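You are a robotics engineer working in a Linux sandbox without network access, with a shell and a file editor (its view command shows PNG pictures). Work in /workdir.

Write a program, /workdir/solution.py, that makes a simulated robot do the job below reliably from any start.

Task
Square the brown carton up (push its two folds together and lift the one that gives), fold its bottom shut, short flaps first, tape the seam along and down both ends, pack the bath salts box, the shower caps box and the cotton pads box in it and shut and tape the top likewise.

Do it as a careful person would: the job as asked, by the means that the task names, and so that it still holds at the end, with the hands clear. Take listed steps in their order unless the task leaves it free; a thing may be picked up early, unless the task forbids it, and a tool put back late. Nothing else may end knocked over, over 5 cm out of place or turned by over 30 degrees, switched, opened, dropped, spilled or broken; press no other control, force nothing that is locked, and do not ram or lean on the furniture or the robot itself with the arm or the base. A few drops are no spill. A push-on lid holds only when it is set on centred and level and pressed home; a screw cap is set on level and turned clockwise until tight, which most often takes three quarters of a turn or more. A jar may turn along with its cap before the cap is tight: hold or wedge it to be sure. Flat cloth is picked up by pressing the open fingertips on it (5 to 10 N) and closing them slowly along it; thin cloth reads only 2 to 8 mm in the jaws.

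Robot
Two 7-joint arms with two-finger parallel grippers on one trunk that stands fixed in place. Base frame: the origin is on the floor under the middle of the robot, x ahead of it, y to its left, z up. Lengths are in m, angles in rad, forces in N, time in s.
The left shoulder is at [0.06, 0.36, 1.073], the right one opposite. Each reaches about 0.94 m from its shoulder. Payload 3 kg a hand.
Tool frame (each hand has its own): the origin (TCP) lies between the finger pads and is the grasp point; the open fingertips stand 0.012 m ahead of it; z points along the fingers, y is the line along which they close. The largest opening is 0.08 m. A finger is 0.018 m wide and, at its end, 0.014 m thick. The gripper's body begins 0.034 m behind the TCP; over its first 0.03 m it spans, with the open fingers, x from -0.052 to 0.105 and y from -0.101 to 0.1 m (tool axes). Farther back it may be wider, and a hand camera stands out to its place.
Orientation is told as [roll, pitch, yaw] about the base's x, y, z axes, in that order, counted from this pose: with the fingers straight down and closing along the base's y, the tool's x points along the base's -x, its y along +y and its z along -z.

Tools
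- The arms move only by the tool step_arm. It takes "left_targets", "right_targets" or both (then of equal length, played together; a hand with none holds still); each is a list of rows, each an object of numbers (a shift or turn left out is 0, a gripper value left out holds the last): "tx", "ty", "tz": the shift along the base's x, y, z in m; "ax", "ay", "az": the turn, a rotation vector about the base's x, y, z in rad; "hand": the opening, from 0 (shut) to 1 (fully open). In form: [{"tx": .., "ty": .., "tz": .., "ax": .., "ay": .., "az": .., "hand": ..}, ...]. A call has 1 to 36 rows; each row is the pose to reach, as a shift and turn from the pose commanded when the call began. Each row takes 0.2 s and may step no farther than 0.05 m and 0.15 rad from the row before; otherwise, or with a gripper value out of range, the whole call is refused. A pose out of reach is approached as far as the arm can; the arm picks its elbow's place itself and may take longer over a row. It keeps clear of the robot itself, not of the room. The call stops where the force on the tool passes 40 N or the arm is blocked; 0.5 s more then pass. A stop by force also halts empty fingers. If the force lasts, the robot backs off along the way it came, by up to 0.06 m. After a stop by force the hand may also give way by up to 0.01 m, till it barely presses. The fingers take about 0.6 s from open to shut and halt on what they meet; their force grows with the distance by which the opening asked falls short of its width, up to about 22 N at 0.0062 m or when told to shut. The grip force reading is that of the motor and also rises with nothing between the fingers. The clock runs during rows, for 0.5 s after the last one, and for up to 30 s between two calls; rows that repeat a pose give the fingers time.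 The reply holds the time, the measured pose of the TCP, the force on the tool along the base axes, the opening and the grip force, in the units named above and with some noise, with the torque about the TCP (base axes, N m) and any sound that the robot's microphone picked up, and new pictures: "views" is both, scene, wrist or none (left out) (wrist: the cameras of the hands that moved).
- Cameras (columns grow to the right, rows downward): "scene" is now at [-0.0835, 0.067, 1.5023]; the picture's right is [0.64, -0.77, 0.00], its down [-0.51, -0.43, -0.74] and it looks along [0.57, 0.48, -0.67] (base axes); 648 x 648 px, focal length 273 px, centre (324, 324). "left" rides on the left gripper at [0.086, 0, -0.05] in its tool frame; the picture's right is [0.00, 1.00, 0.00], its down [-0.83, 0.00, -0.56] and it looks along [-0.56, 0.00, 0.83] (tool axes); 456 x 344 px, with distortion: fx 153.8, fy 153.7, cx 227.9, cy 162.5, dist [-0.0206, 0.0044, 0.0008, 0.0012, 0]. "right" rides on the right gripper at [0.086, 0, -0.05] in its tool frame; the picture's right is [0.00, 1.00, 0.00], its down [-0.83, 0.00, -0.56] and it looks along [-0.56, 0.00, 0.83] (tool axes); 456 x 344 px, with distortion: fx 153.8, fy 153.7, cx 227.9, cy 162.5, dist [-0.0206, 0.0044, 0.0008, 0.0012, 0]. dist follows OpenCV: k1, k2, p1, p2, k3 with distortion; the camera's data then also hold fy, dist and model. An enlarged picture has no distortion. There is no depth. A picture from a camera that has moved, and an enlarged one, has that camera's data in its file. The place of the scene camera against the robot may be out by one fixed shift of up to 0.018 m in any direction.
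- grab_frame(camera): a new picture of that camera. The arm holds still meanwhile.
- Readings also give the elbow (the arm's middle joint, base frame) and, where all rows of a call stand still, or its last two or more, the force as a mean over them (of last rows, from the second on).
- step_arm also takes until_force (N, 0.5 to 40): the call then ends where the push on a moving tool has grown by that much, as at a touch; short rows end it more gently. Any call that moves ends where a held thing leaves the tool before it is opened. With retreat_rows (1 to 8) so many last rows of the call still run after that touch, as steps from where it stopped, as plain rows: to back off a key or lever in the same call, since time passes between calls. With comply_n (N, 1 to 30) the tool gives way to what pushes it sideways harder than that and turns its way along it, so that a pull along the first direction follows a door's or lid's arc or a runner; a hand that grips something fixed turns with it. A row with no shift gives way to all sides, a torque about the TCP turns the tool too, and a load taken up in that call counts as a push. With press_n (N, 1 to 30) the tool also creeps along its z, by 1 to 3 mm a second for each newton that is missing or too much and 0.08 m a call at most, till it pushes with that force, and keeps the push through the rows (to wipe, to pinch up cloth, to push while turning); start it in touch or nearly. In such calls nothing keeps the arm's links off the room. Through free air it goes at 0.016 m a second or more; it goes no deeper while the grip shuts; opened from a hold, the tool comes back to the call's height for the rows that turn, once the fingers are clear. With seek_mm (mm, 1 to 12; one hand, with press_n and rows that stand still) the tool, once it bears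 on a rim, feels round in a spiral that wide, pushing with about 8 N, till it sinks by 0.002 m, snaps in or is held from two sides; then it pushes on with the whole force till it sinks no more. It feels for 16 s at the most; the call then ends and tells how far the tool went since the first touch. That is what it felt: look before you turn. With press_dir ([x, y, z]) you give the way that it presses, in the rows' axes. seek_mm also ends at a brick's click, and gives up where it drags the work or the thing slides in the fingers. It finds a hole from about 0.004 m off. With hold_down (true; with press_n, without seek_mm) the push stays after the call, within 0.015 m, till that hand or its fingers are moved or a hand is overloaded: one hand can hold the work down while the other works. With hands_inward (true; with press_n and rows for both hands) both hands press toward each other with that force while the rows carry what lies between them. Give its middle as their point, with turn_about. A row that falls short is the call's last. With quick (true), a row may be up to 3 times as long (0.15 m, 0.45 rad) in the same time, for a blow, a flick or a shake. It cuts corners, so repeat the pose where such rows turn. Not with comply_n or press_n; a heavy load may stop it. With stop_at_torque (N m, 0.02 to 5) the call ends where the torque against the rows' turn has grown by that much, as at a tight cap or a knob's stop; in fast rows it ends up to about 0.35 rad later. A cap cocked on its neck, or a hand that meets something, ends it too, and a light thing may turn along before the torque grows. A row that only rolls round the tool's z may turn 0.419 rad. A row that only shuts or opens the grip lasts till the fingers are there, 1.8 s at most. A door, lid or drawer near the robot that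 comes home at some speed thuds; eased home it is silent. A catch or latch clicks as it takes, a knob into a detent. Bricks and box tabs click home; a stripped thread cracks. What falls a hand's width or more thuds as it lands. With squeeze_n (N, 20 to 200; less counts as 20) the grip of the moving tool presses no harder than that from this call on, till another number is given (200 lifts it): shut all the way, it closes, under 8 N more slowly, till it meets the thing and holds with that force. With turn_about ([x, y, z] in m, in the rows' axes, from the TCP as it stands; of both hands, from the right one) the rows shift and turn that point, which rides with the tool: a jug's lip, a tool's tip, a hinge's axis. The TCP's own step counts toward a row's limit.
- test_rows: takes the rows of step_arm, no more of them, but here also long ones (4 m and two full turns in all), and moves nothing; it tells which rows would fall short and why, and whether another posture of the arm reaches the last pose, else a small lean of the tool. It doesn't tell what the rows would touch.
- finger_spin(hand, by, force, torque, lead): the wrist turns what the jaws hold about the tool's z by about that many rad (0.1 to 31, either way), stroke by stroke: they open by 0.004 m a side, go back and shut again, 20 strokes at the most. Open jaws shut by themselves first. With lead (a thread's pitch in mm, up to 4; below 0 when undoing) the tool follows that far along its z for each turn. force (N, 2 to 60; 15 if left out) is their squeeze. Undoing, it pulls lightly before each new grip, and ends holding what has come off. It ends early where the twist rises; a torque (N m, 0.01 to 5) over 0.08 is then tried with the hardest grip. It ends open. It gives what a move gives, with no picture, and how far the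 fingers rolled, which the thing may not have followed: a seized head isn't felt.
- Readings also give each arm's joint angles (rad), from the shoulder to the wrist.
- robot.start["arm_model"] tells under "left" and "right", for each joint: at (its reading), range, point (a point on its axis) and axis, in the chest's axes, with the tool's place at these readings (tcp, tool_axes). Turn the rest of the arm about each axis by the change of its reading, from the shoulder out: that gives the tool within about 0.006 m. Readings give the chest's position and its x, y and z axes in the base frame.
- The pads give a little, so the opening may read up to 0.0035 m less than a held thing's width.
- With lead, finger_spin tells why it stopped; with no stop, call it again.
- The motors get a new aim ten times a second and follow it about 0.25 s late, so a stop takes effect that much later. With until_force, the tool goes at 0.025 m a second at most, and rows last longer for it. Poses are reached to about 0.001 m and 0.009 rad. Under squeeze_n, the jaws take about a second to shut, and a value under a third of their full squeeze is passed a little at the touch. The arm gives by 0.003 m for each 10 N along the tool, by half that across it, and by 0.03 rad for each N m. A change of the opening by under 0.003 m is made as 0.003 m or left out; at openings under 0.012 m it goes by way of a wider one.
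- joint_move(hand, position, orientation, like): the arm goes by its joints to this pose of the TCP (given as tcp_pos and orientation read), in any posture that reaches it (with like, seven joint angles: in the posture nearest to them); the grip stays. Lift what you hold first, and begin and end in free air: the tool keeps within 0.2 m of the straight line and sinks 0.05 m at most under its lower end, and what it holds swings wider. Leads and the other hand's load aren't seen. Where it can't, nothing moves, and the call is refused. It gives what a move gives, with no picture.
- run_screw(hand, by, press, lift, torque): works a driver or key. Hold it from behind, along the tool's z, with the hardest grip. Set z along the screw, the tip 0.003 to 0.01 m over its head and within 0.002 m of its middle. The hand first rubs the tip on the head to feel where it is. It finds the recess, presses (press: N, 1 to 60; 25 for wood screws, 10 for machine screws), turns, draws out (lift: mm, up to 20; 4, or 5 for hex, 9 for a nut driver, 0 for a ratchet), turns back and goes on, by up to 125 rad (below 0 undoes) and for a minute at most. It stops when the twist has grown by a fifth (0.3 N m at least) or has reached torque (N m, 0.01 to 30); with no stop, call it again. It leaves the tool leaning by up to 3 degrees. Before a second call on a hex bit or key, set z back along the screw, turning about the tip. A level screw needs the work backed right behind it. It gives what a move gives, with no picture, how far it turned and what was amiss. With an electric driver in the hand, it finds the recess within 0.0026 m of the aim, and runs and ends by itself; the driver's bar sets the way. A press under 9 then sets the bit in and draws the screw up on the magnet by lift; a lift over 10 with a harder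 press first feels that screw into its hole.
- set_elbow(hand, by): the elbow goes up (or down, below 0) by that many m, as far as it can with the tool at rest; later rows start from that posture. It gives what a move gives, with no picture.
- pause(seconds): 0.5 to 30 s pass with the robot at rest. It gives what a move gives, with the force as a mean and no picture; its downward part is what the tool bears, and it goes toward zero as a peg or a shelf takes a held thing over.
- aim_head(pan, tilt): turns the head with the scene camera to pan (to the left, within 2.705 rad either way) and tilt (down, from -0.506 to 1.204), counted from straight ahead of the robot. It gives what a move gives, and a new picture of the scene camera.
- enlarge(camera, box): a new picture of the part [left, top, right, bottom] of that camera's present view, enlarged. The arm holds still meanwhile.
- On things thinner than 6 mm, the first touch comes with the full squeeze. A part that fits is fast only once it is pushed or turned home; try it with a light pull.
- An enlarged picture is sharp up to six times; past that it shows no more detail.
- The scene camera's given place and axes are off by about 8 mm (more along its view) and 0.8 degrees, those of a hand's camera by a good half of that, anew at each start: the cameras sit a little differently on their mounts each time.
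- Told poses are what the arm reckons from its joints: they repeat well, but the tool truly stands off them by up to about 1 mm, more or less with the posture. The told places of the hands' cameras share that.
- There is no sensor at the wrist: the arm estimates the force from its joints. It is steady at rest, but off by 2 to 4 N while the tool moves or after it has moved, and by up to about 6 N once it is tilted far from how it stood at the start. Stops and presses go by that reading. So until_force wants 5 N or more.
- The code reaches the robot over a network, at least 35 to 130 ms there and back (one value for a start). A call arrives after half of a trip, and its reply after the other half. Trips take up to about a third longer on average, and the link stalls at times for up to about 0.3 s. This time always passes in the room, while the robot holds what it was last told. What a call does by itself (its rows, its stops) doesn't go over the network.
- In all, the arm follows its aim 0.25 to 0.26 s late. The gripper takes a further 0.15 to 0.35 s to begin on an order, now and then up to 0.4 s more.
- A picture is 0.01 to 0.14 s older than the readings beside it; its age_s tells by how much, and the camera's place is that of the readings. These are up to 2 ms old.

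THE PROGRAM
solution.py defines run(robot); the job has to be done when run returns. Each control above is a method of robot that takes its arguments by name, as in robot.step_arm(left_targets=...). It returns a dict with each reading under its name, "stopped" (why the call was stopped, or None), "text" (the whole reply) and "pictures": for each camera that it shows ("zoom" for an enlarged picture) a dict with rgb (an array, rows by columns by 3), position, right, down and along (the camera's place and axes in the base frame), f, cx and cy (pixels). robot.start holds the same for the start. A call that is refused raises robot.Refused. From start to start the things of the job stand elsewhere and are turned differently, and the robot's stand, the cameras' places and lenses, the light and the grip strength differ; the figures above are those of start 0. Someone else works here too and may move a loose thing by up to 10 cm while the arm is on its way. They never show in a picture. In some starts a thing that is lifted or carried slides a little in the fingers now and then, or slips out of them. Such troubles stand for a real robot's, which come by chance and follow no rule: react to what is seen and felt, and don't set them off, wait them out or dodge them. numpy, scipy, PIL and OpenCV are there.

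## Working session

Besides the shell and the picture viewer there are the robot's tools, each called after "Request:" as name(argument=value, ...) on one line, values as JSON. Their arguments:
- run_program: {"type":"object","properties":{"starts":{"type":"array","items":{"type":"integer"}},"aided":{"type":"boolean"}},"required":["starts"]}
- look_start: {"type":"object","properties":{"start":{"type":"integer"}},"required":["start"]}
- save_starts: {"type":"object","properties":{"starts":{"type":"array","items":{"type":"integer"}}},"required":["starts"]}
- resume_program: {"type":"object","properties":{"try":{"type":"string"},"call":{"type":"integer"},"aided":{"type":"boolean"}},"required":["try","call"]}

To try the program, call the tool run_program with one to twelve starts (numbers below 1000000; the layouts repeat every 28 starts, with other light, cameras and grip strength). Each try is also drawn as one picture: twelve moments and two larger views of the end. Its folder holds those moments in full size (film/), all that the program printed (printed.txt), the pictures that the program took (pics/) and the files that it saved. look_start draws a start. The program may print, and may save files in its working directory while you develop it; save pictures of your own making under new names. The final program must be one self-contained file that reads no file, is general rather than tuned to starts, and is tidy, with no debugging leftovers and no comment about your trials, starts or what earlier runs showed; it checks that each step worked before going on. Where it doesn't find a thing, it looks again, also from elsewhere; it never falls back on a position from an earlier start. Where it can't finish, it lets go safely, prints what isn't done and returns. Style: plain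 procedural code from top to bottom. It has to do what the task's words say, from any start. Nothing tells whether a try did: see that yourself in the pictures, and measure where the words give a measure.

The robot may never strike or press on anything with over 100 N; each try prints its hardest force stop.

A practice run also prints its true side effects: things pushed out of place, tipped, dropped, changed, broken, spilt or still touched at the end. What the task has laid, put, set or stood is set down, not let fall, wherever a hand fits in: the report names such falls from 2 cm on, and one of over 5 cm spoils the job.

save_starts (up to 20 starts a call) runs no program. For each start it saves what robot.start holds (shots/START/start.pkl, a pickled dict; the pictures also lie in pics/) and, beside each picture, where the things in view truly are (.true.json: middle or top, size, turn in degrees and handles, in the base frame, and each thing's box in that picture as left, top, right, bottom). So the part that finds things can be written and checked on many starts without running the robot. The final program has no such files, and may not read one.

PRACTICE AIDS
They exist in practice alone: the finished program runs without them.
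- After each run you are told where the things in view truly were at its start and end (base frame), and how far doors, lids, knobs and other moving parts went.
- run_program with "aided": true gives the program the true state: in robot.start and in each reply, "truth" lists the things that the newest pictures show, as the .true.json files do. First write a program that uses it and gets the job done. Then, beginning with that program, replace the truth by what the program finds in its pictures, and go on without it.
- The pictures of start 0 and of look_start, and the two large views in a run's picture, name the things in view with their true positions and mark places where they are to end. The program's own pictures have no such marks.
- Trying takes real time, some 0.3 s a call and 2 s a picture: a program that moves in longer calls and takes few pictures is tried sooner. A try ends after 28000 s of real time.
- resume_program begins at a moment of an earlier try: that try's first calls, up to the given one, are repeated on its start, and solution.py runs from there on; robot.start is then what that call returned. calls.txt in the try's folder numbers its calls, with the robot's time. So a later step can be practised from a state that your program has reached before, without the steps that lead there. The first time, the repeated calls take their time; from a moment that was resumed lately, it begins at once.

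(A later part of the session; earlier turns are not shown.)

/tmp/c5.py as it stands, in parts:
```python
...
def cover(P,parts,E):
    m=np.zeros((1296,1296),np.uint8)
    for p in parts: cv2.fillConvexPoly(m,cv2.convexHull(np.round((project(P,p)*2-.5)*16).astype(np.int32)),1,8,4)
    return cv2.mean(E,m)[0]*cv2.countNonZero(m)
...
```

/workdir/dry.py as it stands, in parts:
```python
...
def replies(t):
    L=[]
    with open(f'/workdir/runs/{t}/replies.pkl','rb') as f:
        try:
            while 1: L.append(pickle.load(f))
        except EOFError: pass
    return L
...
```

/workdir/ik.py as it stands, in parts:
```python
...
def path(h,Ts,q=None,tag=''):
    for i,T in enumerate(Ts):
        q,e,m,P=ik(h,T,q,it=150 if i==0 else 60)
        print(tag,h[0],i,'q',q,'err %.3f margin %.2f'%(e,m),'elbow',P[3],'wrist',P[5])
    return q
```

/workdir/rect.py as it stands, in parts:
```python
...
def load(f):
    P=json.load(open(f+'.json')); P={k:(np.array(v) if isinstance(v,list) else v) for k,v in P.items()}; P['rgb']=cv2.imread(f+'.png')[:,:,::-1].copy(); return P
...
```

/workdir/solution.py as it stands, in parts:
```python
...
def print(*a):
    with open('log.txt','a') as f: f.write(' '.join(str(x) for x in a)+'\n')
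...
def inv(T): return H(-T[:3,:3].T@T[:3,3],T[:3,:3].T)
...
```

```bash
cd /workdir
mkdir -p src && cat > src/a_base.py <<'E'
"""Set up a flat carton, tape its bottom, pack three boxes into it, then shut and tape its top.

Lengths are in metres, angles in degrees, poses are 4 x 4 matrices in the base frame.
Things are found by fitting their known shapes to their colours in the scene camera,
which is first calibrated on the two hands. The table's height is found by touch.
"""
import itertools
from types import SimpleNamespace

import cv2
import numpy as np
from scipy.optimize import least_squares, minimize
from scipy.spatial.transform import Rotation

X, Y, Z = np.eye(3)
CUBE = np.array(list(itertools.product((-0.5, 0.5), repeat=3)))

# The robot.
SIDE = {"left": 1, "right": -1}
DOWN = np.diag([-1.0, 1.0, -1.0, 1.0])      # fingers down, hand camera toward the robot
TIP = 0.012                                 # fingertips ahead of the TCP
FINGER = 0.009                              # half a finger's width
JAWS = 0.08                                 # largest opening
REACH = 0.775                               # from a shoulder, with the fingers down
MARK = (0.0922, 0.0, -0.0659)               # middle of the hand camera's black housing
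MARK_SIZE, MARK_TILT = 0.024, -34.2

# The carton. Its frame lies on the table, with x along the long walls.
LONG, SHORT, FLAP, CARD = 0.21, 0.14, 0.071, 0.004
BLANK = np.array([LONG + SHORT, 0.238, 2 * CARD])
RIM = {"bottom": 0.167, "top": 0.098}       # height of the long flaps' hinges with that end up

# The boxes.
BOXES = {
    "bath salts box": (0.085, 0.05, 0.05),
    "shower caps box": (0.09, 0.052, 0.032),
    "cotton pads box": (0.08, 0.054, 0.054),
}

# The tape gun. Its frame lies in its middle, with x toward the nose and z up as it lies.
GUN_HEIGHT = 0.0295
ROLL, ROLL_RADIUS = np.array([0.037, 0.009, 0.0]), 0.054
ROLLER, ROLLER_RADIUS = np.array([0.141, -0.05, 0.0]), 0.0125
HANDLE, HANDLE_SIZE = np.array([-0.0887, -0.016, 0.002]), (0.1274, 0.018, 0.029)

# Tints as (log red/green, log blue/green), counted from the table's own.
TINTS = {
    "table": (0.0, 0.0),
    "white": (0.07, 0.22),
    "carton": (0.3, -0.08),
    "bath salts box": (0.2, 0.62),
    "shower caps box": (-0.55, 0.2),
    "cotton pads box": (0.4, 0.32),
    "tape gun": (1.05, 0.1),
    "tape": (0.56, -0.45),
}

job = SimpleNamespace()                     # the robot, and what has been measured so far


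class Trouble(Exception):
    """A step did not work."""


# ---------------------------------------------------------------- geometry

def sin(angle):
    return np.sin(np.radians(angle))


def cos(angle):
    return np.cos(np.radians(angle))


def wrap(angle, period=360):
    return (angle + period / 2) % period - period / 2


def rigid(point, rotation):
    pose = np.eye(4)
    pose[:3, :3], pose[:3, 3] = rotation, point
    return pose


def shift(x=0.0, y=0.0, z=0.0):
    return rigid((x, y, z), np.eye(3))


def turn(axis, angle):
    return rigid((0, 0, 0), Rotation.from_rotvec(np.multiply(axis, angle), degrees=True).as_matrix())


def level(x, y, z, yaw):
    return shift(x, y, z) @ turn(Z, yaw)


def inverse(pose):
    return np.linalg.inv(pose)


def apply(pose, points):
    return np.asarray(points, float) @ pose[:3, :3].T + pose[:3, 3]


def heading(pose):
    return np.degrees(np.arctan2(pose[1, 0], pose[0, 0]))


def change(start, end):
    """The shift and the rotation vector (rad) that lead from one pose to another."""
    return end[:3, 3] - start[:3, 3], Rotation.from_matrix(end[:3, :3] @ start[:3, :3].T).as_rotvec()


def between(start, end, part):
    way, swing = change(start, end)
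    return rigid(start[:3, 3] + way * part, Rotation.from_rotvec(swing * part).as_matrix() @ start[:3, :3])


def raised(pose, height):
    return shift(z=height) @ pose


def tips(x, y, z, yaw=0.0, lean=0.0):
    """The tool's pose with its fingertips at a point; a positive lean lowers the hand camera."""
    return level(x, y, z, yaw) @ turn(Y, -lean) @ DOWN @ shift(z=-TIP)


def from_shoulder(hand, points):
    return np.asarray(points)[..., :2] - (0.06, 0.36 * SIDE[hand])


def stretch(hand, points):
    return np.linalg.norm(from_shoulder(hand, points), axis=-1)


# ---------------------------------------------------------------- motion

def call(control, **arguments):
    try:
        reply = getattr(job.robot, control)(**arguments)
    except job.robot.Refused as refusal:
        raise Trouble(f"{control} was refused: {refusal}") from refusal
    if "left_tcp_pos" in reply:
        job.reading = reply
    job.heard += " ".join(line for line in reply["text"].splitlines() if line.startswith("heard"))
    return reply


def measured(hand):
    rotation = Rotation.from_euler("xyz", job.reading[hand + "_orientation"]).as_matrix()
    return rigid(job.reading[hand + "_tcp_pos"], rotation) @ DOWN


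def opening(hand):
    return job.reading[hand + "_opening"]


def move(left=None, right=None, jaws=None, step=0.04, swing=0.13, **options):
    """Lead one hand or both through poses, in step. Tells whether a touch ended the move.

    step (m) and swing (rad) are the most that one row may cover.
    """
    ways = {hand: [job.aim[hand], *np.reshape(way, (-1, 4, 4))]
            for hand, way in zip(SIDE, (left, right)) if way is not None}
    poses = []
    for leg in range(max(len(way) for way in ways.values()) - 1):
        legs = {hand: (way + way[-1:] * (leg + 1))[leg:leg + 2] for hand, way in ways.items()}
        sizes = np.linalg.norm([change(*ends) for ends in legs.values()], axis=2) / (step, swing)
        count = max(1, int(np.ceil(sizes.max() - 1e-6)))
        poses += [{hand: between(*ends, (i + 1) / count) for hand, ends in legs.items()} for i in range(count)]
    for first in range(0, len(poses), 36):
        part = poses[first:first + 36]
        targets = {hand + "_targets": [row(job.aim[hand], pose[hand], jaws) for pose in part] for hand in ways}
        reply = call("step_arm", **targets, **options)
        job.aim.update(part[-1])
        if reply["stopped"] or "out of reach" in reply["text"]:
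            job.aim.update({hand: measured(hand) for hand in ways})
            if "until_force" in options and "force" in (reply["stopped"] or ""):
                return True
            raise Trouble(reply["stopped"] or "a pose is out of reach")
    return False


def row(start, end, jaws):
    values = dict(zip(("tx", "ty", "tz", "ax", "ay", "az"), np.concatenate(change(start, end)).tolist()))
    return values if jaws is None else {**values, "hand": float(jaws)}


def move_both(pairs, **options):
    """Lead both hands through (left, right) pairs of poses."""
    return move(*zip(*pairs), **options)


def move_one(hand, way, **options):
    return move(**{hand: way}, **options)


def set_jaws(hand, jaws, **options):
    move_one(hand, job.aim[hand], jaws=jaws, **options)


def stand_aside(hands=tuple(SIDE), **options):
    """Take the hands up and out of the scene camera's view of the work."""
    ways = {}
    for hand in hands:
        rest = job.spot @ tips(-0.13, 0.38 * SIDE[hand], 0.34)
        ways[hand] = [raised(job.aim[hand], max(0.0, job.table + 0.27 - job.aim[hand][2, 3])), rest]
    move(**ways, **options)


E
cat > src/b_vision.py <<'E'
# ---------------------------------------------------------------- vision

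def corrected(picture, error):
    """The picture with its camera shifted by error[:3] and turned by error[3:] (rad)."""
    rotation = Rotation.from_rotvec(error[3:])
    axes = {axis: rotation.apply(picture[axis]) for axis in ("right", "down", "along")}
    return {**picture, **axes, "position": picture["position"] + error[:3]}


def project(picture, points):
    rays = np.asarray(points) - picture["position"]
    flat = np.stack([rays @ picture["right"], rays @ picture["down"]], -1) / (rays @ picture["along"])[..., None]
    return flat * picture["f"] + (picture["cx"], picture["cy"])


def look_round():
    job.overview = corrected(call("grab_frame", camera="scene")["pictures"]["scene"], job.camera_error)
    return job.overview


def look_at(point, radius):
    """An enlarged picture of what lies within a radius of a point."""
    scene = job.overview
    depth = (point - scene["position"]) @ scene["along"]
    half = max(54.0, radius * scene["f"] / depth)
    middle = np.clip(project(scene, point), half, len(scene["rgb"]) - half)
    box = np.concatenate([middle - half, middle + half]).tolist()
    return corrected(call("enlarge", camera="scene", box=box)["pictures"]["zoom"], job.camera_error)


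def sample(picture, values, points):
    """What a map of the picture's size holds where a grid of points appears."""
    pixels = (project(picture, points) - 0.5).astype(np.float32)
    return cv2.remap(values, pixels, None, cv2.INTER_LINEAR)


def tint(picture):
    logs = np.log(cv2.GaussianBlur(picture["rgb"].astype(np.float32), (0, 0), 1.0) + 3)
    return logs[..., ::2] - logs[..., 1:2]


def evidence(picture, *names, others=0.0):
    """A map that is 1 on the named things' colours, -1 on the table's and `others` elsewhere."""
    tints = (tint(picture) - job.table_tint)[:, :, None]
    nearest = np.linalg.norm(tints - list(TINTS.values()), axis=3).argmin(2)
    worth = [1.0 if name in names else -1.0 if name == "table" else others for name in TINTS]
    return np.float32(worth)[nearest]


def silhouette(picture, parts):
    """The mask of a shape, which is a list of convex parts given by their corners."""
    mask = np.zeros(picture["rgb"].shape[:2], np.uint8)
    for part in parts:
        corners = np.round((project(picture, part) - 0.5) * 16).astype(np.int32)
        cv2.fillConvexPoly(mask, cv2.convexHull(corners), 1, shift=4)
    return mask


def fit(picture, signs, shape, guess, spread):
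    """The values near a guess for which shape(*values) covers the most evidence, and its mean there."""
    def misfit(steps):
        mask = silhouette(picture, shape(*(guess + steps * spread)))
        return 2 * steps @ steps - cv2.mean(signs, mask)[0] * cv2.countNonZero(mask)

    steps = np.zeros(len(guess))
    for size in (1.0, -1.0, 0.5, -0.2):
        simplex = np.vstack([steps, steps + size * np.eye(len(steps))])
        options = {"initial_simplex": simplex, "xatol": 0.02, "fatol": 5, "maxfev": 60 * len(steps)}
        steps = minimize(misfit, steps, method="Nelder-Mead", options=options).x
    values = guess + steps * spread
    return values, cv2.mean(signs, silhouette(picture, shape(*values)))[0]


def table_grid():
    xs, ys = np.meshgrid(np.arange(0.25, 1.15, 0.005), np.arange(-1.0, 1.0, 0.005), indexing="ij")
    return np.dstack([xs, ys, np.full_like(xs, job.table)])


def map_table():
    """Find the table's tint, and for each point of the grid how far it lies inside the table's edge."""
    picture = look_round()
    tints = sample(picture, tint(picture), table_grid())
    middle = tints[40:130, 60:340].reshape(-1, 2)
    green = -middle.sum(1)
    low, high = np.percentile(green, (70, 90))
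    job.table_tint = np.median(middle[(green >= low) & (green <= high)], axis=0)
    top = np.uint8(np.linalg.norm(cv2.blur(tints, (3, 3)) - job.table_tint, axis=2) < 0.08)
    top = cv2.morphologyEx(top, cv2.MORPH_OPEN, np.ones((7, 7), np.uint8))
    outlines = cv2.findContours(top, cv2.RETR_EXTERNAL, cv2.CHAIN_APPROX_SIMPLE)[0]
    outlines = [outline for outline in outlines if cv2.contourArea(outline) > 2000]
    if not outlines:
        raise Trouble("the table is not to be seen")
    top = cv2.fillConvexPoly(np.zeros_like(top), cv2.convexHull(np.vstack(outlines)), 1)
    top[4:] &= top[:-4].copy()              # the board's front face looks like more of the top
    job.inside = cv2.distanceTransform(top, cv2.DIST_L2, 5) * 0.005


def spot_colour(name, size):
    """Roughly where on the table the largest patch of a thing's colour lies, as (x, y)."""
    picture = look_round()
    grid = table_grid() + Z * size[2] / 2
    patch = sample(picture, np.maximum(evidence(picture, name), 0), grid) * (job.inside > 0)
    patch = cv2.GaussianBlur(patch, (0, 0), size[1] / 3 / 0.005)
    return grid[np.unravel_index(patch.argmax(), patch.shape)][:2]


def fit_lying(picture, signs, parts, near, yaws):
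    """The best pose on the table of a rigid shape anywhere in a picture, and how well it fits."""
    def shape(x, y, yaw):
        return [apply(level(x, y, job.table, yaw), part) for part in parts]

    def small(image):
        return cv2.resize(np.float32(image), None, fx=0.25, fy=0.25, interpolation=cv2.INTER_AREA)

    origin = np.array([*near, job.table])
    pixels_per_metre = (project(picture, origin + 0.01 * np.array([X, Y])) - project(picture, origin)).T / 0.01
    field, trials = np.pad(small(signs), 60), []
    for yaw in yaws:
        scores = cv2.matchTemplate(field, small(silhouette(picture, shape(*near, yaw))), cv2.TM_CCORR)
        _, score, _, corner = cv2.minMaxLoc(scores)
        trials.append((score, *(near + np.linalg.solve(pixels_per_metre, 4 * (np.array(corner) - 60))), yaw))
    (x, y, yaw), quality = fit(picture, signs, shape, np.array(max(trials)[1:]), (0.008, 0.008, 8))
    return level(x, y, job.table, yaw), quality


def find(name, shapes, size, near=None, period=180, least=0.55):
    """Look for a thing lying on the table, first near a pose where it was seen, then everywhere.

    Gives its pose, the number of the shape that fits best, and the picture.
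    """
    for attempt in range(3):
        if attempt == 2:
            clear_view()
        middle = near[:2, 3] if near is not None and attempt == 0 else spot_colour(name, size)
        picture = look_at(np.array([*middle, job.table]), 0.1 + size[0] / 2)
        signs = evidence(picture, name)
        fits = [fit_lying(picture, signs, parts, middle, range(0, period, 10)) for parts in shapes]
        best = int(np.argmax([quality for _, quality in fits]))
        if fits[best][1] > least:
            return fits[best][0], best, picture
    raise Trouble(f"the {name} is not to be seen")


def block(size):
    return (CUBE + Z / 2) * size


def disc(middle, radius):
    angles = np.arange(0, 360, 15)
    return middle + radius * (np.outer(cos(angles), X) + np.outer(sin(angles), Y))


def find_box(name, near=None):
    return find(name, [[block(BOXES[name])]], BOXES[name], near)[0]


def red_parts():
    """The handle and the hub of the tape gun, in its own frame."""
    return [HANDLE + CUBE * HANDLE_SIZE, disc(ROLL + 0.0247 * Z, 0.037)]


def find_gun(near=None):
    parts = [part + GUN_HEIGHT * Z for part in red_parts()]
    return raised(find("tape gun", [parts], (0.2, 0.12, 0.08), near, 360, 0.7)[0], GUN_HEIGHT)


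def find_blank(near=None):
    """The middle of the flat carton, with x toward the fold that gives: the wide upper panel's side."""
    pose, _, picture = find("carton", [[block(BLANK)]], BLANK, near, least=0.85)
    along = np.concatenate([np.linspace(-0.11, -0.055, 20), np.linspace(0.055, 0.11, 20)])
    slot = np.array([[(x + (SHORT - LONG) / 2, y, BLANK[2]) for y in along] for x in np.linspace(-0.01, 0.01, 21)])
    poses = [pose, pose @ turn(Z, 180)]
    shades = [sample(picture, np.float32(picture["rgb"][..., 0]), apply(one, slot)).mean(1) for one in poses]
    return poses[int(np.argmax(np.ptp(shades, axis=1)))]


def find_tube(near, angle):
    """The carton as it lies on a long wall: the middle of that wall, and how far it has opened."""
    def shape(x, y, yaw, opened):
        rise = SHORT * np.array([cos(opened), 0, sin(opened)]) + 2 * CARD * Z
        floor = block((LONG + CARD, BLANK[1], 0))
        return [apply(level(x, y, job.table, yaw), np.vstack([floor, floor + rise]))]

    return fit_carton(shape, near, [angle], [10])


def find_carton(near, end, short=0, long=0):
    """The standing carton: its pose and how far its two short and two long upper flaps lean inward."""
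    def shape(x, y, yaw, skew, *flaps):
        pose = level(x, y, job.table, yaw) @ rigid((0, 0, 0), np.column_stack([X, Y + X * sin(skew), Z]))
        parts = [block((LONG + 2 * CARD, SHORT + 2 * CARD, RIM[end]))]
        for wall, angle in zip((0, 180, 90, -90), flaps):
            out, width, height = (SHORT, LONG, RIM[end]) if wall % 180 else (LONG, SHORT, RIM[end] - CARD)
            hinge = turn(Z, wall) @ shift((out + CARD) / 2, 0, height)
            parts.append(apply(hinge @ turn(Y, -angle), block((CARD, width - CARD, FLAP))))
        return [apply(pose, part) for part in parts]

    pose, angles = fit_carton(shape, near, [0, short, short, long, long], [4, 20, 20, 15, 15])
    return pose, angles[1:3], angles[3:]


def fit_carton(shape, near, angles, spreads):
    for attempt in range(2):
        if attempt:
            clear_view()
        picture = look_at(near[:3, 3] + 0.1 * Z, 0.25)
        guess = np.array([*near[:2, 3], heading(near), *angles])
        signs = evidence(picture, "carton", "tape", others=-0.5)
        values, quality = fit(picture, signs, shape, guess, [0.015, 0.015, 6, *spreads])
        if quality > 0.6:
            return level(*values[:2], job.table, values[2]), values[3:]
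    raise Trouble("the carton does not stand as it should")


E
cat > src/c_front.py <<'E'
# ---------------------------------------------------------------- getting ready

def clear_view():
    """Take both hands far out to the sides."""
    lifted = [raised(job.aim[hand], max(0.0, 1.05 - job.aim[hand][2, 3])) for hand in SIDE]
    move_both([lifted, [tips(0.42, 0.55 * side, 1.1) for side in (1, -1)]])


def find_mark(picture, hand_pose, window):
    """Where a hand camera's black housing shows, within a window of where it should."""
    corners = apply(hand_pose @ shift(*MARK) @ turn(Y, MARK_TILT), CUBE * MARK_SIZE)
    mask = silhouette(picture, [corners])
    left, top, width, height = cv2.boundingRect(mask)
    pattern = np.float32(np.pad(mask[top:top + height, left:left + width], 8))
    pattern = cv2.GaussianBlur(pattern, (0, 0), 2.5) - pattern
    shade = np.pad(np.log(np.float32(picture["rgb"].max(2)) + 8), window + 8, mode="edge")
    shade = shade[top:top + height + 2 * window + 16, left:left + width + 2 * window + 16]
    corner = cv2.minMaxLoc(cv2.matchTemplate(shade, pattern, cv2.TM_CCORR))[3]
    return project(picture, apply(hand_pose, MARK)) + corner - window


def calibrate_camera():
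    """Show the scene camera both hands in several places and work out how it truly sits."""
    job.overview = call("aim_head", pan=0.0, tilt=0.8)["pictures"]["scene"]
    views = []
    for x, y, z, roll in ((0.5, 0.22, 1.1, 0), (0.62, 0.25, 1.0, 45), (0.52, 0.22, 0.92, 30), (0.56, 0.48, 0.95, 30)):
        pair = [shift(x, y * side, z) @ turn(X, -roll * side) @ turn(Z, 60 * side) @ DOWN for side in (1, -1)]
        move_both([pair] * 3, jaws=1)
        for hand in SIDE:
            views.append((look_at(apply(measured(hand), MARK), 0.0), measured(hand)))

    def misses(error):
        return (np.array([project(corrected(view, error), apply(pose, MARK)) for view, pose in views]) - marks).ravel()

    error = np.zeros(6)
    for window in (120, 30, 10):
        marks = [find_mark(corrected(view, error), pose, window) for view, pose in views]
        error = least_squares(misses, error, loss="soft_l1", x_scale=0.001).x
    if np.median(np.abs(misses(error))) > 2:
        raise Trouble("the scene camera does not show the hands clearly")
    job.camera_error = error


def nearer_hand(point):
    return min(SIDE, key=lambda hand: stretch(hand, point))


def feel_table():
    """Touch the middle of the flat carton to learn the table's height."""
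    clear_view()
    map_table()
    blank = find_blank()
    for _ in range(3):
        point = blank[:3, 3]
        hand = nearer_hand(point)
        above = tips(*point)
        move_one(hand, [raised(above, 0.2), raised(above, 0.045)], jaws=0.3)
        if not move_one(hand, raised(above, -0.03), step=0.002, until_force=6):
            raise Trouble("the table is not to be felt")
        job.table = measured(hand)[2, 3] - TIP - BLANK[2]
        clear_view()
        blank = find_blank(blank)
        if np.linalg.norm(blank[:2, 3] - point[:2]) < 0.06:
            return map_table()
    raise Trouble("the carton does not lie still")


def parking(spot, taken):
    """Which points of the table grid can take a box, clear of the work at a spot and of other boxes."""
    grid = table_grid()
    ahead, left, _ = np.moveaxis(apply(inverse(spot), grid), 2, 0)
    free = (left > 0.31) | (left > 0.2) & (ahead > 0.16)
    free &= (job.inside > 0.045) & (stretch("left", grid) < REACH - 0.01) & (grid[..., 0] > 0.45) & (left < 0.6)
    for point in taken:
        free &= np.linalg.norm(grid - point, axis=2) > 0.11
    return free


def parking_place(spot, taken):
    """The best free place for a box, or None."""
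    places = table_grid()[parking(spot, taken)]
    ahead, left, _ = apply(inverse(spot), places).T
    return places[np.argmin(np.abs(ahead + 0.08) + 0.5 * np.abs(left - 0.4))] if len(places) else None


def choose_spot():
    """Pick the work spot: as straight ahead as the table, the tape gun and room for the boxes allow."""
    job.gun = find_gun()
    outline = apply(job.gun, np.vstack([HANDLE + CUBE * HANDLE_SIZE, disc(ROLL, ROLL_RADIUS)]))
    roomy = table_grid()[job.inside > 0.125]
    for bearing in sorted(range(-16, 17), key=abs):
        ahead, left, _ = apply(turn(Z, -bearing), roomy).T
        distance = max(0.63, ahead[np.abs(left) < 0.005].min(initial=1.0))
        spot = turn(Z, bearing) @ shift(distance, 0, job.table)
        ahead, left, _ = apply(inverse(spot), outline).T
        if distance > 0.69 or np.any((np.abs(ahead) < 0.13) & (np.abs(left) < 0.34)):
            continue
        places = []
        while len(places) < len(BOXES) and (place := parking_place(spot, places)) is not None:
            places.append(place)
        if len(places) == len(BOXES):
            job.spot = spot
            return
    raise Trouble("there is no room on the table where both hands reach")


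def draw_nearer(name, box):
    """Press lightly on a box that the left hand cannot grasp and slide it toward that hand."""
    top = box[:3, 3] + Z * BOXES[name][2]
    away = np.append(from_shoulder("left", top), 0) / stretch("left", top)
    start, end = top + 0.008 * away, top - away * (stretch("left", top) - REACH + 0.025)
    hand = nearer_hand(start)
    out = from_shoulder(hand, start)
    lean = np.interp(stretch(hand, start), (0.76, 0.87), (0, 40))
    yaw = np.degrees(np.arctan2(out[1], out[0]))
    start, end = (raised(tips(*point, yaw, lean), FINGER * sin(lean) - 0.003) for point in (start, end))
    move_one(hand, [raised(between(end, start, 0.5), 0.12), raised(start, 0.04)], jaws=0.2)
    if not move_one(hand, raised(start, 0.008), step=0.008, until_force=8):
        move_one(hand, start, step=0.004)
        move_one(hand, end, step=0.012)
    move_one(hand, raised(job.aim[hand], 0.05), step=0.015)
    stand_aside([hand])


def pick_box(name, box, depth, offset=0.0):
    """Lift a box in the left hand, the fingertips `depth` down its sides and `offset` from its middle."""
    _, width, height = BOXES[name]
    for _ in range(4):
        yaw = wrap(heading(box) + 30, 180) - 30
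        grasp = level(*box[:3, 3], yaw) @ tips(-offset, 0, height - depth)
        if stretch("left", grasp[:3, 3]) > REACH + 0.015:
            return False
        move(raised(grasp, 0.11), jaws=(width + 0.018) / JAWS)
        before, box = box, find_box(name, box)
        job.boxes[name] = box
        if np.linalg.norm(box[:3, 3] - before[:3, 3]) > 0.004 or abs(wrap(heading(box) - yaw, 180)) > 6:
            continue
        move(raised(grasp, 0.05), step=0.02)
        if not move(grasp, step=0.005, until_force=8):
            set_jaws("left", 0, squeeze_n=20)
            if abs(opening("left") - width) < 0.006:
                move(raised(grasp, 0.02), step=0.01)
                return True
            set_jaws("left", (width + 0.018) / JAWS)
    raise Trouble(f"the {name} cannot be grasped")


def park_box(name, box, place):
    depth = 0.018
    if pick_box(name, box, depth):
        down = level(*place, heading(job.spot)) @ tips(0, 0, BOXES[name][2] - depth)
        move([raised(job.aim["left"], 0.05), raised(down, 0.07), raised(down, 0.012)], step=0.03)
        move(down, step=0.004, until_force=8)
        set_jaws("left", (BOXES[name][1] + 0.018) / JAWS)
    stand_aside(["left"])


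def make_room():
    """Move the boxes that lie in the way, or out of the left hand's reach, to the left of the spot."""
    job.boxes = {name: find_box(name) for name in BOXES}
    for _ in range(12):
        points = {name: box[:3, 3] for name, box in job.boxes.items()}
        others = {name: [points[other] for other in BOXES if other != name] for name in BOXES}
        astray = [name for name in BOXES if not parking(job.spot, others[name])[
            np.linalg.norm(table_grid() - points[name], axis=2) < 0.01].any()]
        if not astray:
            return
        name = min(astray, key=lambda one: stretch("left", points[one]))
        place = parking_place(job.spot, others[name])
        if stretch("left", points[name]) > REACH:
            draw_nearer(name, job.boxes[name])
        elif place is not None:
            park_box(name, job.boxes[name], place)
        job.boxes[name] = find_box(name)
    raise Trouble("the boxes are still in the way")


def centre_blank():
    """Press on the flat carton and slide it to the spot, the fold that gives to the right."""
    goal = job.spot @ level(0, -SHORT / 2, 0, -90)
    blank = find_blank()
    for _ in range(8):
        yaw = wrap(heading(goal) - heading(blank))
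        if np.linalg.norm(goal[:3, 3] - blank[:3, 3]) < 0.01 and abs(yaw) < 3:
            job.carton = blank @ shift(-SHORT / 2)
            return
        yaw = np.clip(yaw, -45, 45)
        start = level(*blank[:3, 3], heading(job.spot) - yaw / 2)
        presses = {hand: tips(0, 0.1 * side, BLANK[2] - 0.005, -90 * side) for hand, side in SIDE.items()}
        if any(stretch(hand, (start @ press)[:3, 3]) > REACH for hand, press in presses.items()):
            yaw, presses = 0, {nearer_hand(blank[:3, 3]): tips(0, 0, BLANK[2] - 0.005)}
        slid = level(*goal[:3, 3], heading(start))
        way = [slid @ turn(Z, yaw * part) for part in np.linspace(0, 1, 6)]
        for poses, step in (([raised(start, 0.15), raised(start, 0.02)], 0.04), ([start], 0.005), (way, 0.015),
                            ([raised(way[-1], 0.03)], 0.01)):
            move(**{hand: [pose @ press for pose in poses] for hand, press in presses.items()}, jaws=0.5, step=step)
        stand_aside()
        blank = find_blank(goal)
    raise Trouble("the flat carton does not slide to the work spot")


E
cat > src/z_run.py <<'E'
STEPS = [
    ("calibrate the scene camera", calibrate_camera),
    ("feel the table", feel_table),
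    ("choose a work spot", choose_spot),
    ("move the boxes aside", make_room),
    ("slide the flat carton to the spot", centre_blank),
]


def begin(robot):
    vars(job).clear()
    job.robot, job.reading, job.heard = robot, robot.start, ""
    job.aim = {hand: measured(hand) for hand in SIDE}
    job.camera_error = np.zeros(6)
    job.table = 0.74                        # a common table height, good until it has been felt
E
cat > dev.py <<'E'


# ================= dev tail
import pickle, time, traceback
np.set_printoptions(precision=3,suppress=True,linewidth=200)
DV=SimpleNamespace(n=0,T={},k=0)
def log(*a):
    with open('log.txt','a') as f: f.write(' '.join(str(x) for x in a)+'\n')
def mm(p): return '('+','.join('%d'%round(1000*x) for x in p)+')'
def cstate():
    T=DV.T
    if 'back wall' not in T: return ''
    a=lambda n:'%d'%T[n]['now'] if n in T else '-'
    return 'w%.0f b:%s t:%s'%(T['back wall']['now'],','.join(a(n+' bottom flap') for n in ('left','right','front','back')),','.join(a(n+' top flap') for n in ('left','right','front','back')))
_call=call
def call(control,**kw):
    r=_call(control,**kw); DV.n+=1
    for t in r.get('truth',[]): DV.T[t['name'].replace('brown carton ','')]=t
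    known=('time_s','left_','right_','chest','head pan','left joints allow','right joints allow','stops so far')
    extra=[l for l in r['text'].split('\n') if l and not l.startswith(known) and 'it has an f' not in l and l!='taken']
    if extra and control!='aim_head': log('   [%d]'%DV.n,' / '.join(e.split('; the commanded pose')[0].replace(' (the readings are from after the stop)','')[:170] for e in extra))
    if control in('step_arm','pause'):
        import sys; f=sys._getframe(1)
        while f.f_code.co_name in('move','move_both','move_one','set_jaws'): f=f.f_back
        with open('trace.txt','a') as o: o.write('%d %s:%d '%(DV.n,f.f_code.co_name,f.f_lineno)+' '.join('%s%s f%s o%.1f/%.0f'%(h[0].upper(),mm(r[h+'_tcp_pos']),mm(np.array(r[h+'_force'])/1000),r[h+'_opening']*1000,r[h+'_finger_force']) for h in SIDE)+' '+cstate()+'\n')
    with open('replies.pkl','ab') as f: pickle.dump({**{k:v for k,v in job.reading.items() if k!='pictures'},'truth':dict(DV.T),'n':DV.n},f)
    return r
_fit=fit
def fit(picture,signs,shape,guess,spread):
    v,q=_fit(picture,signs,shape,guess,spread); DV.q=q
    im=picture['rgb'].copy(); cs=cv2.findContours(silhouette(picture,shape(*v)),cv2.RETR_LIST,cv2.CHAIN_APPROX_NONE)[0]; cv2.drawContours(im,cs,-1,(255,255,0),1)
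    cv2.putText(im,'%d q%.2f'%(DV.n,q),(5,30),0,1,(255,255,255),2); cv2.imwrite('fit_%03d.jpg'%DV.n,im[...,::-1])
    return v,q
_find=find
def find(name,*a,**k):
    out=_find(name,*a,**k); p=out[0]; t=DV.T.get({'carton':'brown carton','tape gun':'red tape gun'}.get(name,name)); e=''
    if t:
        c=np.array(t['centre'])+(.07*np.array([cos(t['yaw']),sin(t['yaw']),0]) if name=='carton' else 0)
        e='err%s %.1f z%.1f'%(mm(p[:2,3]-c[:2]),wrap(heading(p)-t['yaw'],180),1000*(job.table-t['foot_top_z'][0]))+(' tilt%d'%t['tilt'] if t['tilt'] else '')
    log(DV.n,name[:6],mm(p[:2,3]),'%.0f q%.2f'%(heading(p),DV.q),e); return out
_fit_carton=fit_carton
def fit_carton(shape,near,angles,spreads):
    p,v=_fit_carton(shape,near,angles,spreads); T=DV.T; e=''
    if 'back wall' in T:
        c=np.array(T['brown carton']['centre'])
        if len(v)>1: c=(c+T['back wall']['centre'])/2
        x=T['back bottom flap']['axis']; e='err%s %.1f'%(mm(p[:2,3]-c[:2]),wrap(heading(p)-np.degrees(np.arctan2(x[1],x[0])),180))
    log(DV.n,'CARTON',mm(p[:2,3]),'%.0f q%.2f'%(heading(p),DV.q),v.round(),e,cstate()); return p,v
def run(robot):
    if 'left_tcp_pos' not in robot.start: robot.start.update(robot.pause(seconds=.5))
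    begin(robot)
    if STATE: s=pickle.loads(bytes.fromhex(STATE)); DV.n=s.pop('n'); vars(job).update(s); job.overview['rgb']=np.zeros((648,648,3),np.uint8)
    try:
        for i,(name,step,*args) in list(enumerate(STEPS))[FIRST:LAST+1]:
            log('== %d %s @%d t%.0f'%(i,name,DV.n,job.reading['time_s'])); step(*args)
            s={k:v for k,v in vars(job).items() if k not in('robot','reading')}; s['n']=DV.n; s['overview']={k:v for k,v in job.overview.items() if k!='rgb'}
            if 'inside' in s: s['inside']=s['inside'].astype(np.float16)
            pickle.dump(s,open('state%d.pkl'%(i+1),'wb'))
            if step is choose_spot: log('spot',mm(job.spot[:3,3]),'%.0f'%heading(job.spot),'cam',mm(job.camera_error),'tint',job.table_tint)
        log('== END @%d t%.0f'%(DV.n,job.reading['time_s']),cstate())
    except Exception as e:
        log('FAIL @%d'%DV.n,repr(e)[:200],[(f.name,f.lineno) for f in traceback.extract_tb(e.__traceback__)][1:],cstate(),job.reading['left_joint angles'],job.reading['right_joint angles'])
        look_at(np.array([.64,0,.85]),.45)
E
cat > mk.sh <<'E'
#!/bin/bash
# mk.sh final | mk.sh LAST [FIRST trydir]
cd /workdir; cat src/*.py > solution.py
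[ "$1" = final ] && exit
python3 - "$@" <<'P'
import sys,pickle
a=sys.argv[1:]; st=''
if len(a)>1:
    b=open(f'runs/{a[2]}/state{a[1]}.pkl','rb').read(); st=b.hex(); print('resume',a[2],'call',pickle.loads(b)['n'])
open('solution.py','a').write(open('dev.py').read()+f'FIRST,LAST={a[1] if st else 0},{a[0]}\nSTATE="{st}"\n')
P
E
chmod +x mk.sh; grep -h "stopped in" runs/0[0-3]*/log.txt | grep -v "passed its limit" | cut -c1-200 | head -3; python3 - <<'E'
import pickle
with open('/workdir/runs/036_start14/replies.pkl','rb') as f:
    try:
        while 1:
            r=pickle.load(f)
            if r['stopped']: print(r['stopped']); break
    except EOFError: pass
E
python3 --version; python3 -c "import scipy,cv2;print(scipy.__version__,cv2.__version__)"
```

```text
   [4 step_arm] stopped in row 10 (left hand): the force on the tool changed by as much as was asked; the commanded pose now lies on the row's line, as far along as the tool got
   [5 step_arm] stopped in row 12 (right hand): the force on the tool changed by as much as was asked; the commanded pose now lies on the row's line, as far along as the tool got
   [7 step_arm] stopped in row 11 (right hand): the force on the tool changed by as much as was asked; the commanded pose now lies on the row's line, as far along as the tool got
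stopped in row 5 (right hand): the force on the tool changed by as much as was asked; the commanded pose now lies on the row's line, as far along as the tool got
Python 3.13.15
1.16.1 4.12.0
```

```bash
cd /workdir && python3 - <<'E'
import re
s=open('src/a_base.py').read()
s=s.replace('''if "until_force" in options and "force" in (reply["stopped"] or ""):''','''if "as much as was asked" in (reply["stopped"] or ""):''')
open('src/a_base.py','w').write(s)
E
./mk.sh final; cat > /tmp/t1.py <<'E'
import sys,pickle,json,time; sys.path.insert(0,'/workdir')
import solution as m; from solution import *
np.set_printoptions(precision=3,suppress=True,linewidth=200)
c=pickle.load(open('/tmp/c.pkl','rb'))
for s in (6,9,15):
    out,sc,wide,near,T=pickle.load(open(f'/workdir/runs/042_start{s}/cal.pkl','rb'))
    job.table=T['brown carton']['foot_top_z'][0]
    m.look_round=lambda:corrected(sc,c[s]); map_table(); print(s,job.table_tint,end=' ')
    for n in near:
        m.look_at=lambda p,r:corrected(near[n],c[s]); t0=time.time()
        p=find_blank()@shift(-.07) if 'carton' in n else find_gun() if 'gun' in n else find_box(n)
        print(n[:4],((p[:2,3]-T[n]['centre'][:2])*1000).round(1),'%.1f'%wrap(heading(p)-T[n]['yaw']),'%.1fs'%(time.time()-t0),end='; ')
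    print()
ims=[]
for s in range(28):
    r=pickle.load(open(f'/workdir/shots/{s}/start.pkl','rb')); T={}
    for cam in ('left','right','scene'): T.update({t['name']:t for t in json.load(open(f'/workdir/shots/{s}/pics/000_{cam}.true.json'))['things']})
    job.table=T['brown carton']['foot_top_z'][0]; m.look_round=lambda:r['pictures']['scene']; map_table()
    F=lambda t:level(*t['centre'],t['yaw'])
    m.find_gun=lambda:F(T['red tape gun']) if 'red tape gun' in T else shift(0,-2)
    im=sample(r['pictures']['scene'],r['pictures']['scene']['rgb'],table_grid()); im[job.inside==0]//=2
    try:
        choose_spot(); im[parking(job.spot,[])]+=np.uint8([60,60,0]); txt='%d r%.2f b%d'%(s,np.linalg.norm(job.spot[:2,3]),round(heading(job.spot)))
        px=lambda p:np.int32((p[...,1::-1]-(-1,.25))/.005)
        cv2.polylines(im,[cv2.convexHull(px(apply(job.spot@level(0,-.07,0,-90),block(BLANK))))],True,(255,0,0))
    except Trouble as e: txt='%d none'%s
    B=[T[n] for n in BOXES if n in T]; cl=[]
    for b in B:
        f=apply(F(b),[(x,y*(b['size'][1]/2+.023),0) for x in (-.009,0,.009) for y in (-1,1)])
        cl.append(min([np.max(np.abs(apply(inverse(F(o)),f)[:,:2])-np.array(o['size'][:2])/2,1).min() for o in B if o is not b]+[1]))
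    im=im[::-1,::-1][:,50:370].copy(); cv2.putText(im,txt+' c%d'%(1000*min(cl)),(5,170),0,.6,(255,255,255),2); ims.append(im)
cv2.imwrite('/workdir/pics/m.png',np.vstack([np.hstack(ims[i:i+4]) for i in range(0,28,4)])[...,::-1])
E
python3 /tmp/t1.py
```

```text
6 [-0.024 -0.199] brow [ 1.6 -0.2] 1.5 0.4s; red  [-1.   0.6] 0.2 0.3s; bath [0.3 0.3] 0.1 0.3s; show [0.5 1. ] -178.5 0.3s; cott [0.6 0.5] 179.7 0.3s; 
9 [-0.099 -0.03 ] brow [ 2.8 -0.4] 1.4 0.3s; red  [0.1 0.4] -0.2 0.3s; bath [1.2 1.2] -179.6 0.3s; Traceback (most recent call last):
  File "/tmp/t1.py", line 11, in <module>
    p=find_blank()@shift(-.07) if 'carton' in n else find_gun() if 'gun' in n else find_box(n)
                                                                                   ~~~~~~~~^^^
  File "/workdir/solution.py", line 364, in find_box
    return find(name, [[block(BOXES[name])]], BOXES[name], near)[0]
           ~~~~^^^^^^^^^^^^^^^^^^^^^^^^^^^^^^^^^^^^^^^^^^^^^^^^^
  File "/workdir/solution.py", line 343, in find
    clear_view()
    ~~~~~~~~~~^^
  File "/workdir/solution.py", line 429, in clear_view
    lifted = [raised(job.aim[hand], max(0.0, 1.05 - job.aim[hand][2, 3])) for hand in SIDE]
                     ^^^^^^^
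AttributeError: 'types.SimpleNamespace' object has no attribute 'aim'
```

View /workdir/pics/m.png

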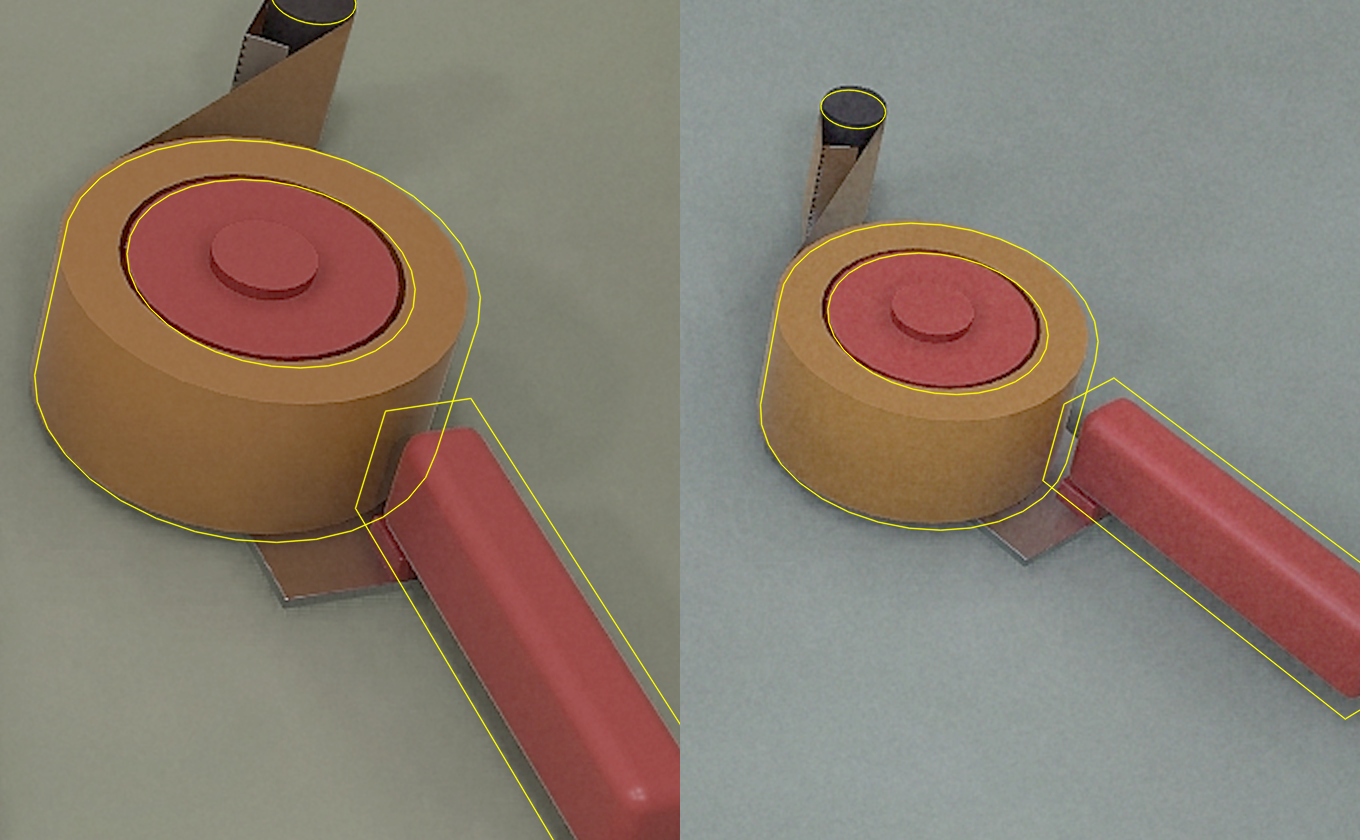

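```bash
cd /workdir && cat > /tmp/t2.py <<'E'
import sys,pickle,json,time; sys.path.insert(0,'/workdir')
import solution as m; from solution import *
np.set_printoptions(precision=2,suppress=True,linewidth=200)
c=pickle.load(open('/tmp/c.pkl','rb')); rows=[]
for s in (6,9,15):
    out,sc,wide,near,T=pickle.load(open(f'/workdir/runs/042_start{s}/cal.pkl','rb'))
    job.table=T['brown carton']['foot_top_z'][0]
    m.look_round=lambda:corrected(sc,c[s]); map_table(); print(s,job.table_tint); ims=[]
    for n in near:
        P=corrected(near[n],c[s]); t=T[n]; F=level(*t['centre'],t['yaw']); ti=tint(P)-job.table_tint
        k=silhouette(P,[apply(F,CUBE*t['size'] if 'gun' not in n else red_parts()[0])])>0
        print('  ',n[:4],np.percentile(ti[k],(20,50,80),axis=0).T.ravel(),'bg',np.median(ti,(0,1)))
        pal=np.uint8([[0,120,0],[255,255,255],[160,110,60],[100,0,200],[0,200,200],[255,120,200],[255,0,0],[255,160,0]])
        ims.append(pal[np.linalg.norm(ti[:,:,None]-list(TINTS.values()),axis=3).argmin(2)][::3,::3])
    rows.append(np.hstack(ims))
cv2.imwrite('/workdir/pics/m.png',np.vstack(rows)[...,::-1])
E
python3 /tmp/t2.py
```

```text
6 [-0.02 -0.2 ]
   brow [ 0.35  0.35  0.36 -0.05 -0.04 -0.03] bg [0.15 0.  ]
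   red  [1.05 1.13 1.17 0.09 0.13 0.15] bg [0.01 0.  ]
   bath [0.14 0.27 0.29 0.3  0.62 0.65] bg [0.01 0.02]
   show [-0.58 -0.56 -0.08  0.17  0.23  0.24] bg [0.01 0.02]
   cott [0.31 0.47 0.48 0.24 0.3  0.31] bg [0.01 0.02]
9 [-0.1  -0.03]
   brow [ 0.32  0.33  0.34 -0.16 -0.15 -0.14] bg [0.13 0.  ]
   red  [ 1.12  1.22  1.26 -0.02  0.    0.04] bg [ 0.01 -0.  ]
   bath [0.14 0.24 0.28 0.23 0.56 0.67] bg [0.02 0.01]
   show [-0.78 -0.74 -0.14  0.1   0.14  0.16] bg [0.   0.01]
   cott [0.29 0.51 0.53 0.16 0.25 0.29] bg [0.01 0.01]
15 [-0.08 -0.22]
   brow [ 0.37  0.37  0.37 -0.24 -0.23 -0.22] bg [ 0.15 -0.03]
   red  [ 1.07  1.21  1.25 -0.02  0.02  0.06] bg [ 0.01 -0.01]
   bath [0.15 0.24 0.29 0.23 0.55 0.63] bg [ 0. -0.]
   show [-0.74 -0.65 -0.06  0.07  0.1   0.14] bg [ 0.01 -0.  ]
   cott [0.26 0.49 0.51 0.11 0.21 0.25] bg [ 0. -0.]
```

View /workdir/pics/m.png

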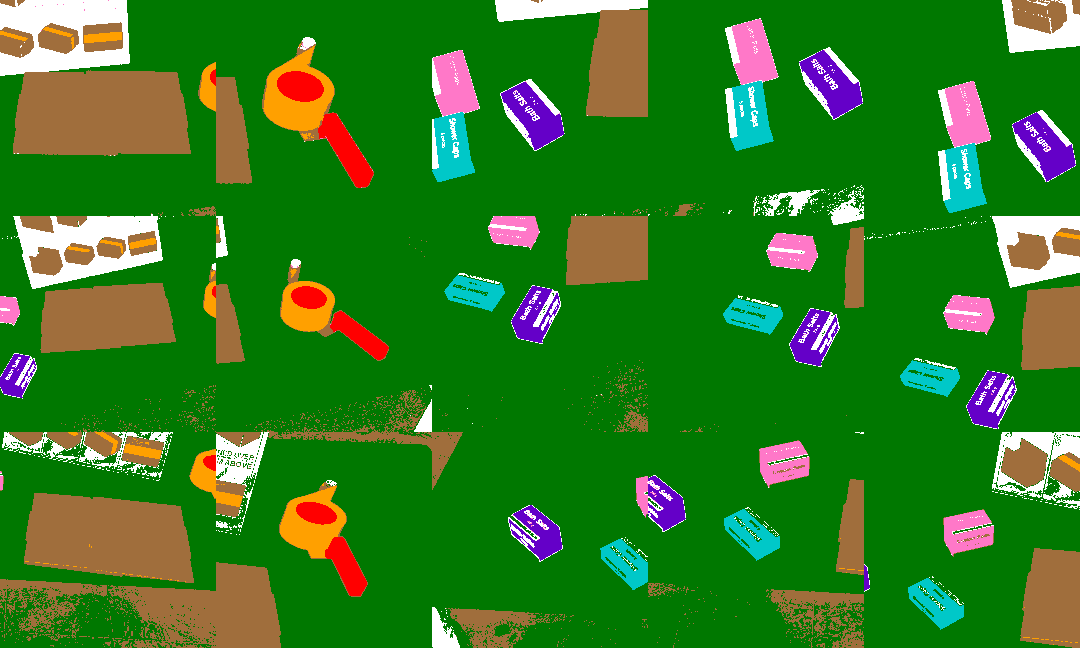

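```bash
cd /workdir && cat > /tmp/t3.py <<'E'
import sys,pickle,json,time; sys.path.insert(0,'/workdir')
import solution as m; from solution import *
np.set_printoptions(precision=2,suppress=True,linewidth=200)
R={}
for s in range(28):
    r=pickle.load(open(f'/workdir/shots/{s}/start.pkl','rb')); T={t['name']:t for t in json.load(open(f'/workdir/shots/{s}/pics/000_scene.true.json'))['things']}
    P=r['pictures']['scene']; job.table=T['brown carton']['foot_top_z'][0]; m.look_round=lambda:P; map_table()
    ti=tint(P); b=cv2.blur(P['rgb'].min(2),(5,5))[324:]; lo,hi=np.percentile(b,(88,96)); w=np.median(ti[324:][(b>=lo)&(b<=hi)],0)
    R.setdefault('white abs',[]).append([*w,lo,hi]); R.setdefault('table',[]).append([*(job.table_tint-w),0,0])
    for n,k in (('brown carton','carton'),('red tape gun','tape gun'),('red tape gun','tape'),('leaflet','white'),*((n,n) for n in BOXES)):
        if n not in T: continue
        t=T[n]; F=level(*t['centre'],t['yaw']); M=(silhouette(P,[apply(F,CUBE*t['size'])])>0)&(cv2.erode(np.uint8(evidence(P,k)>0),np.ones((3,3)))>0)
        if M.sum()>20: v=np.median(ti[M],0); R.setdefault(k,[]).append([*(v-w),*(v-job.table_tint)])
for k,v in R.items(): v=np.array(v); print(k[:9].ljust(9),len(v),'mean',v.mean(0),'sd',v.std(0),'min',v.min(0),'max',v.max(0))
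E
python3 /tmp/t3.py
```

```text
Traceback (most recent call last):
  File "/tmp/t3.py", line 7, in <module>
    P=r['pictures']['scene']; job.table=T['brown carton']['foot_top_z'][0]; m.look_round=lambda:P; map_table()
                                        ~^^^^^^^^^^^^^^^^
KeyError: 'brown carton'
```

```bash
cd /workdir && sed -i "s/job.table=T\['brown carton'\]\['foot_top_z'\]\[0\]/job.table=min(t['foot_top_z'][0] for n,t in T.items() if n in BOXES)/" /tmp/t3.py /tmp/t1.py; python3 /tmp/t3.py
```

```text
white abs 28 mean [  0.01  -0.02 135.39 169.82] sd [ 0.05  0.07 20.76 20.94] min [ -0.06  -0.17  81.   111.  ] max [  0.12   0.13 173.   216.  ]
table     28 mean [-0.14 -0.17  0.    0.  ] sd [0.02 0.03 0.   0.  ] min [-0.2  -0.22  0.    0.  ] max [-0.1 -0.1  0.   0. ]
carton    18 mean [ 0.21 -0.33  0.35 -0.16] sd [0.02 0.05 0.02 0.06] min [ 0.17 -0.44  0.3  -0.3 ] max [ 0.23 -0.24  0.39 -0.04]
bath salt 25 mean [0.13 0.4  0.27 0.57] sd [0.02 0.05 0.03 0.05] min [0.07 0.25 0.22 0.46] max [0.16 0.47 0.35 0.64]
shower ca 27 mean [-0.65 -0.01 -0.5   0.16] sd [0.07 0.04 0.07 0.04] min [-0.74 -0.08 -0.61  0.09] max [-0.51  0.12 -0.38  0.25]
cotton pa 28 mean [0.32 0.08 0.46 0.25] sd [0.03 0.03 0.03 0.04] min [0.27 0.01 0.41 0.19] max [0.37 0.16 0.56 0.33]
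tape gun  15 mean [ 1.07 -0.13  1.22  0.03] sd [0.08 0.11 0.09 0.12] min [ 0.94 -0.36  1.08 -0.14] max [1.21 0.09 1.35 0.29]
tape      15 mean [ 0.45 -0.86  0.59 -0.7 ] sd [0.04 0.14 0.05 0.13] min [ 0.38 -1.1   0.5  -0.97] max [ 0.51 -0.65  0.66 -0.5 ]
white     5 mean [ 0.01 -0.04  0.16  0.12] sd [0.01 0.02 0.02 0.02] min [ 0.   -0.05  0.14  0.1 ] max [ 0.02 -0.    0.2   0.15]
```

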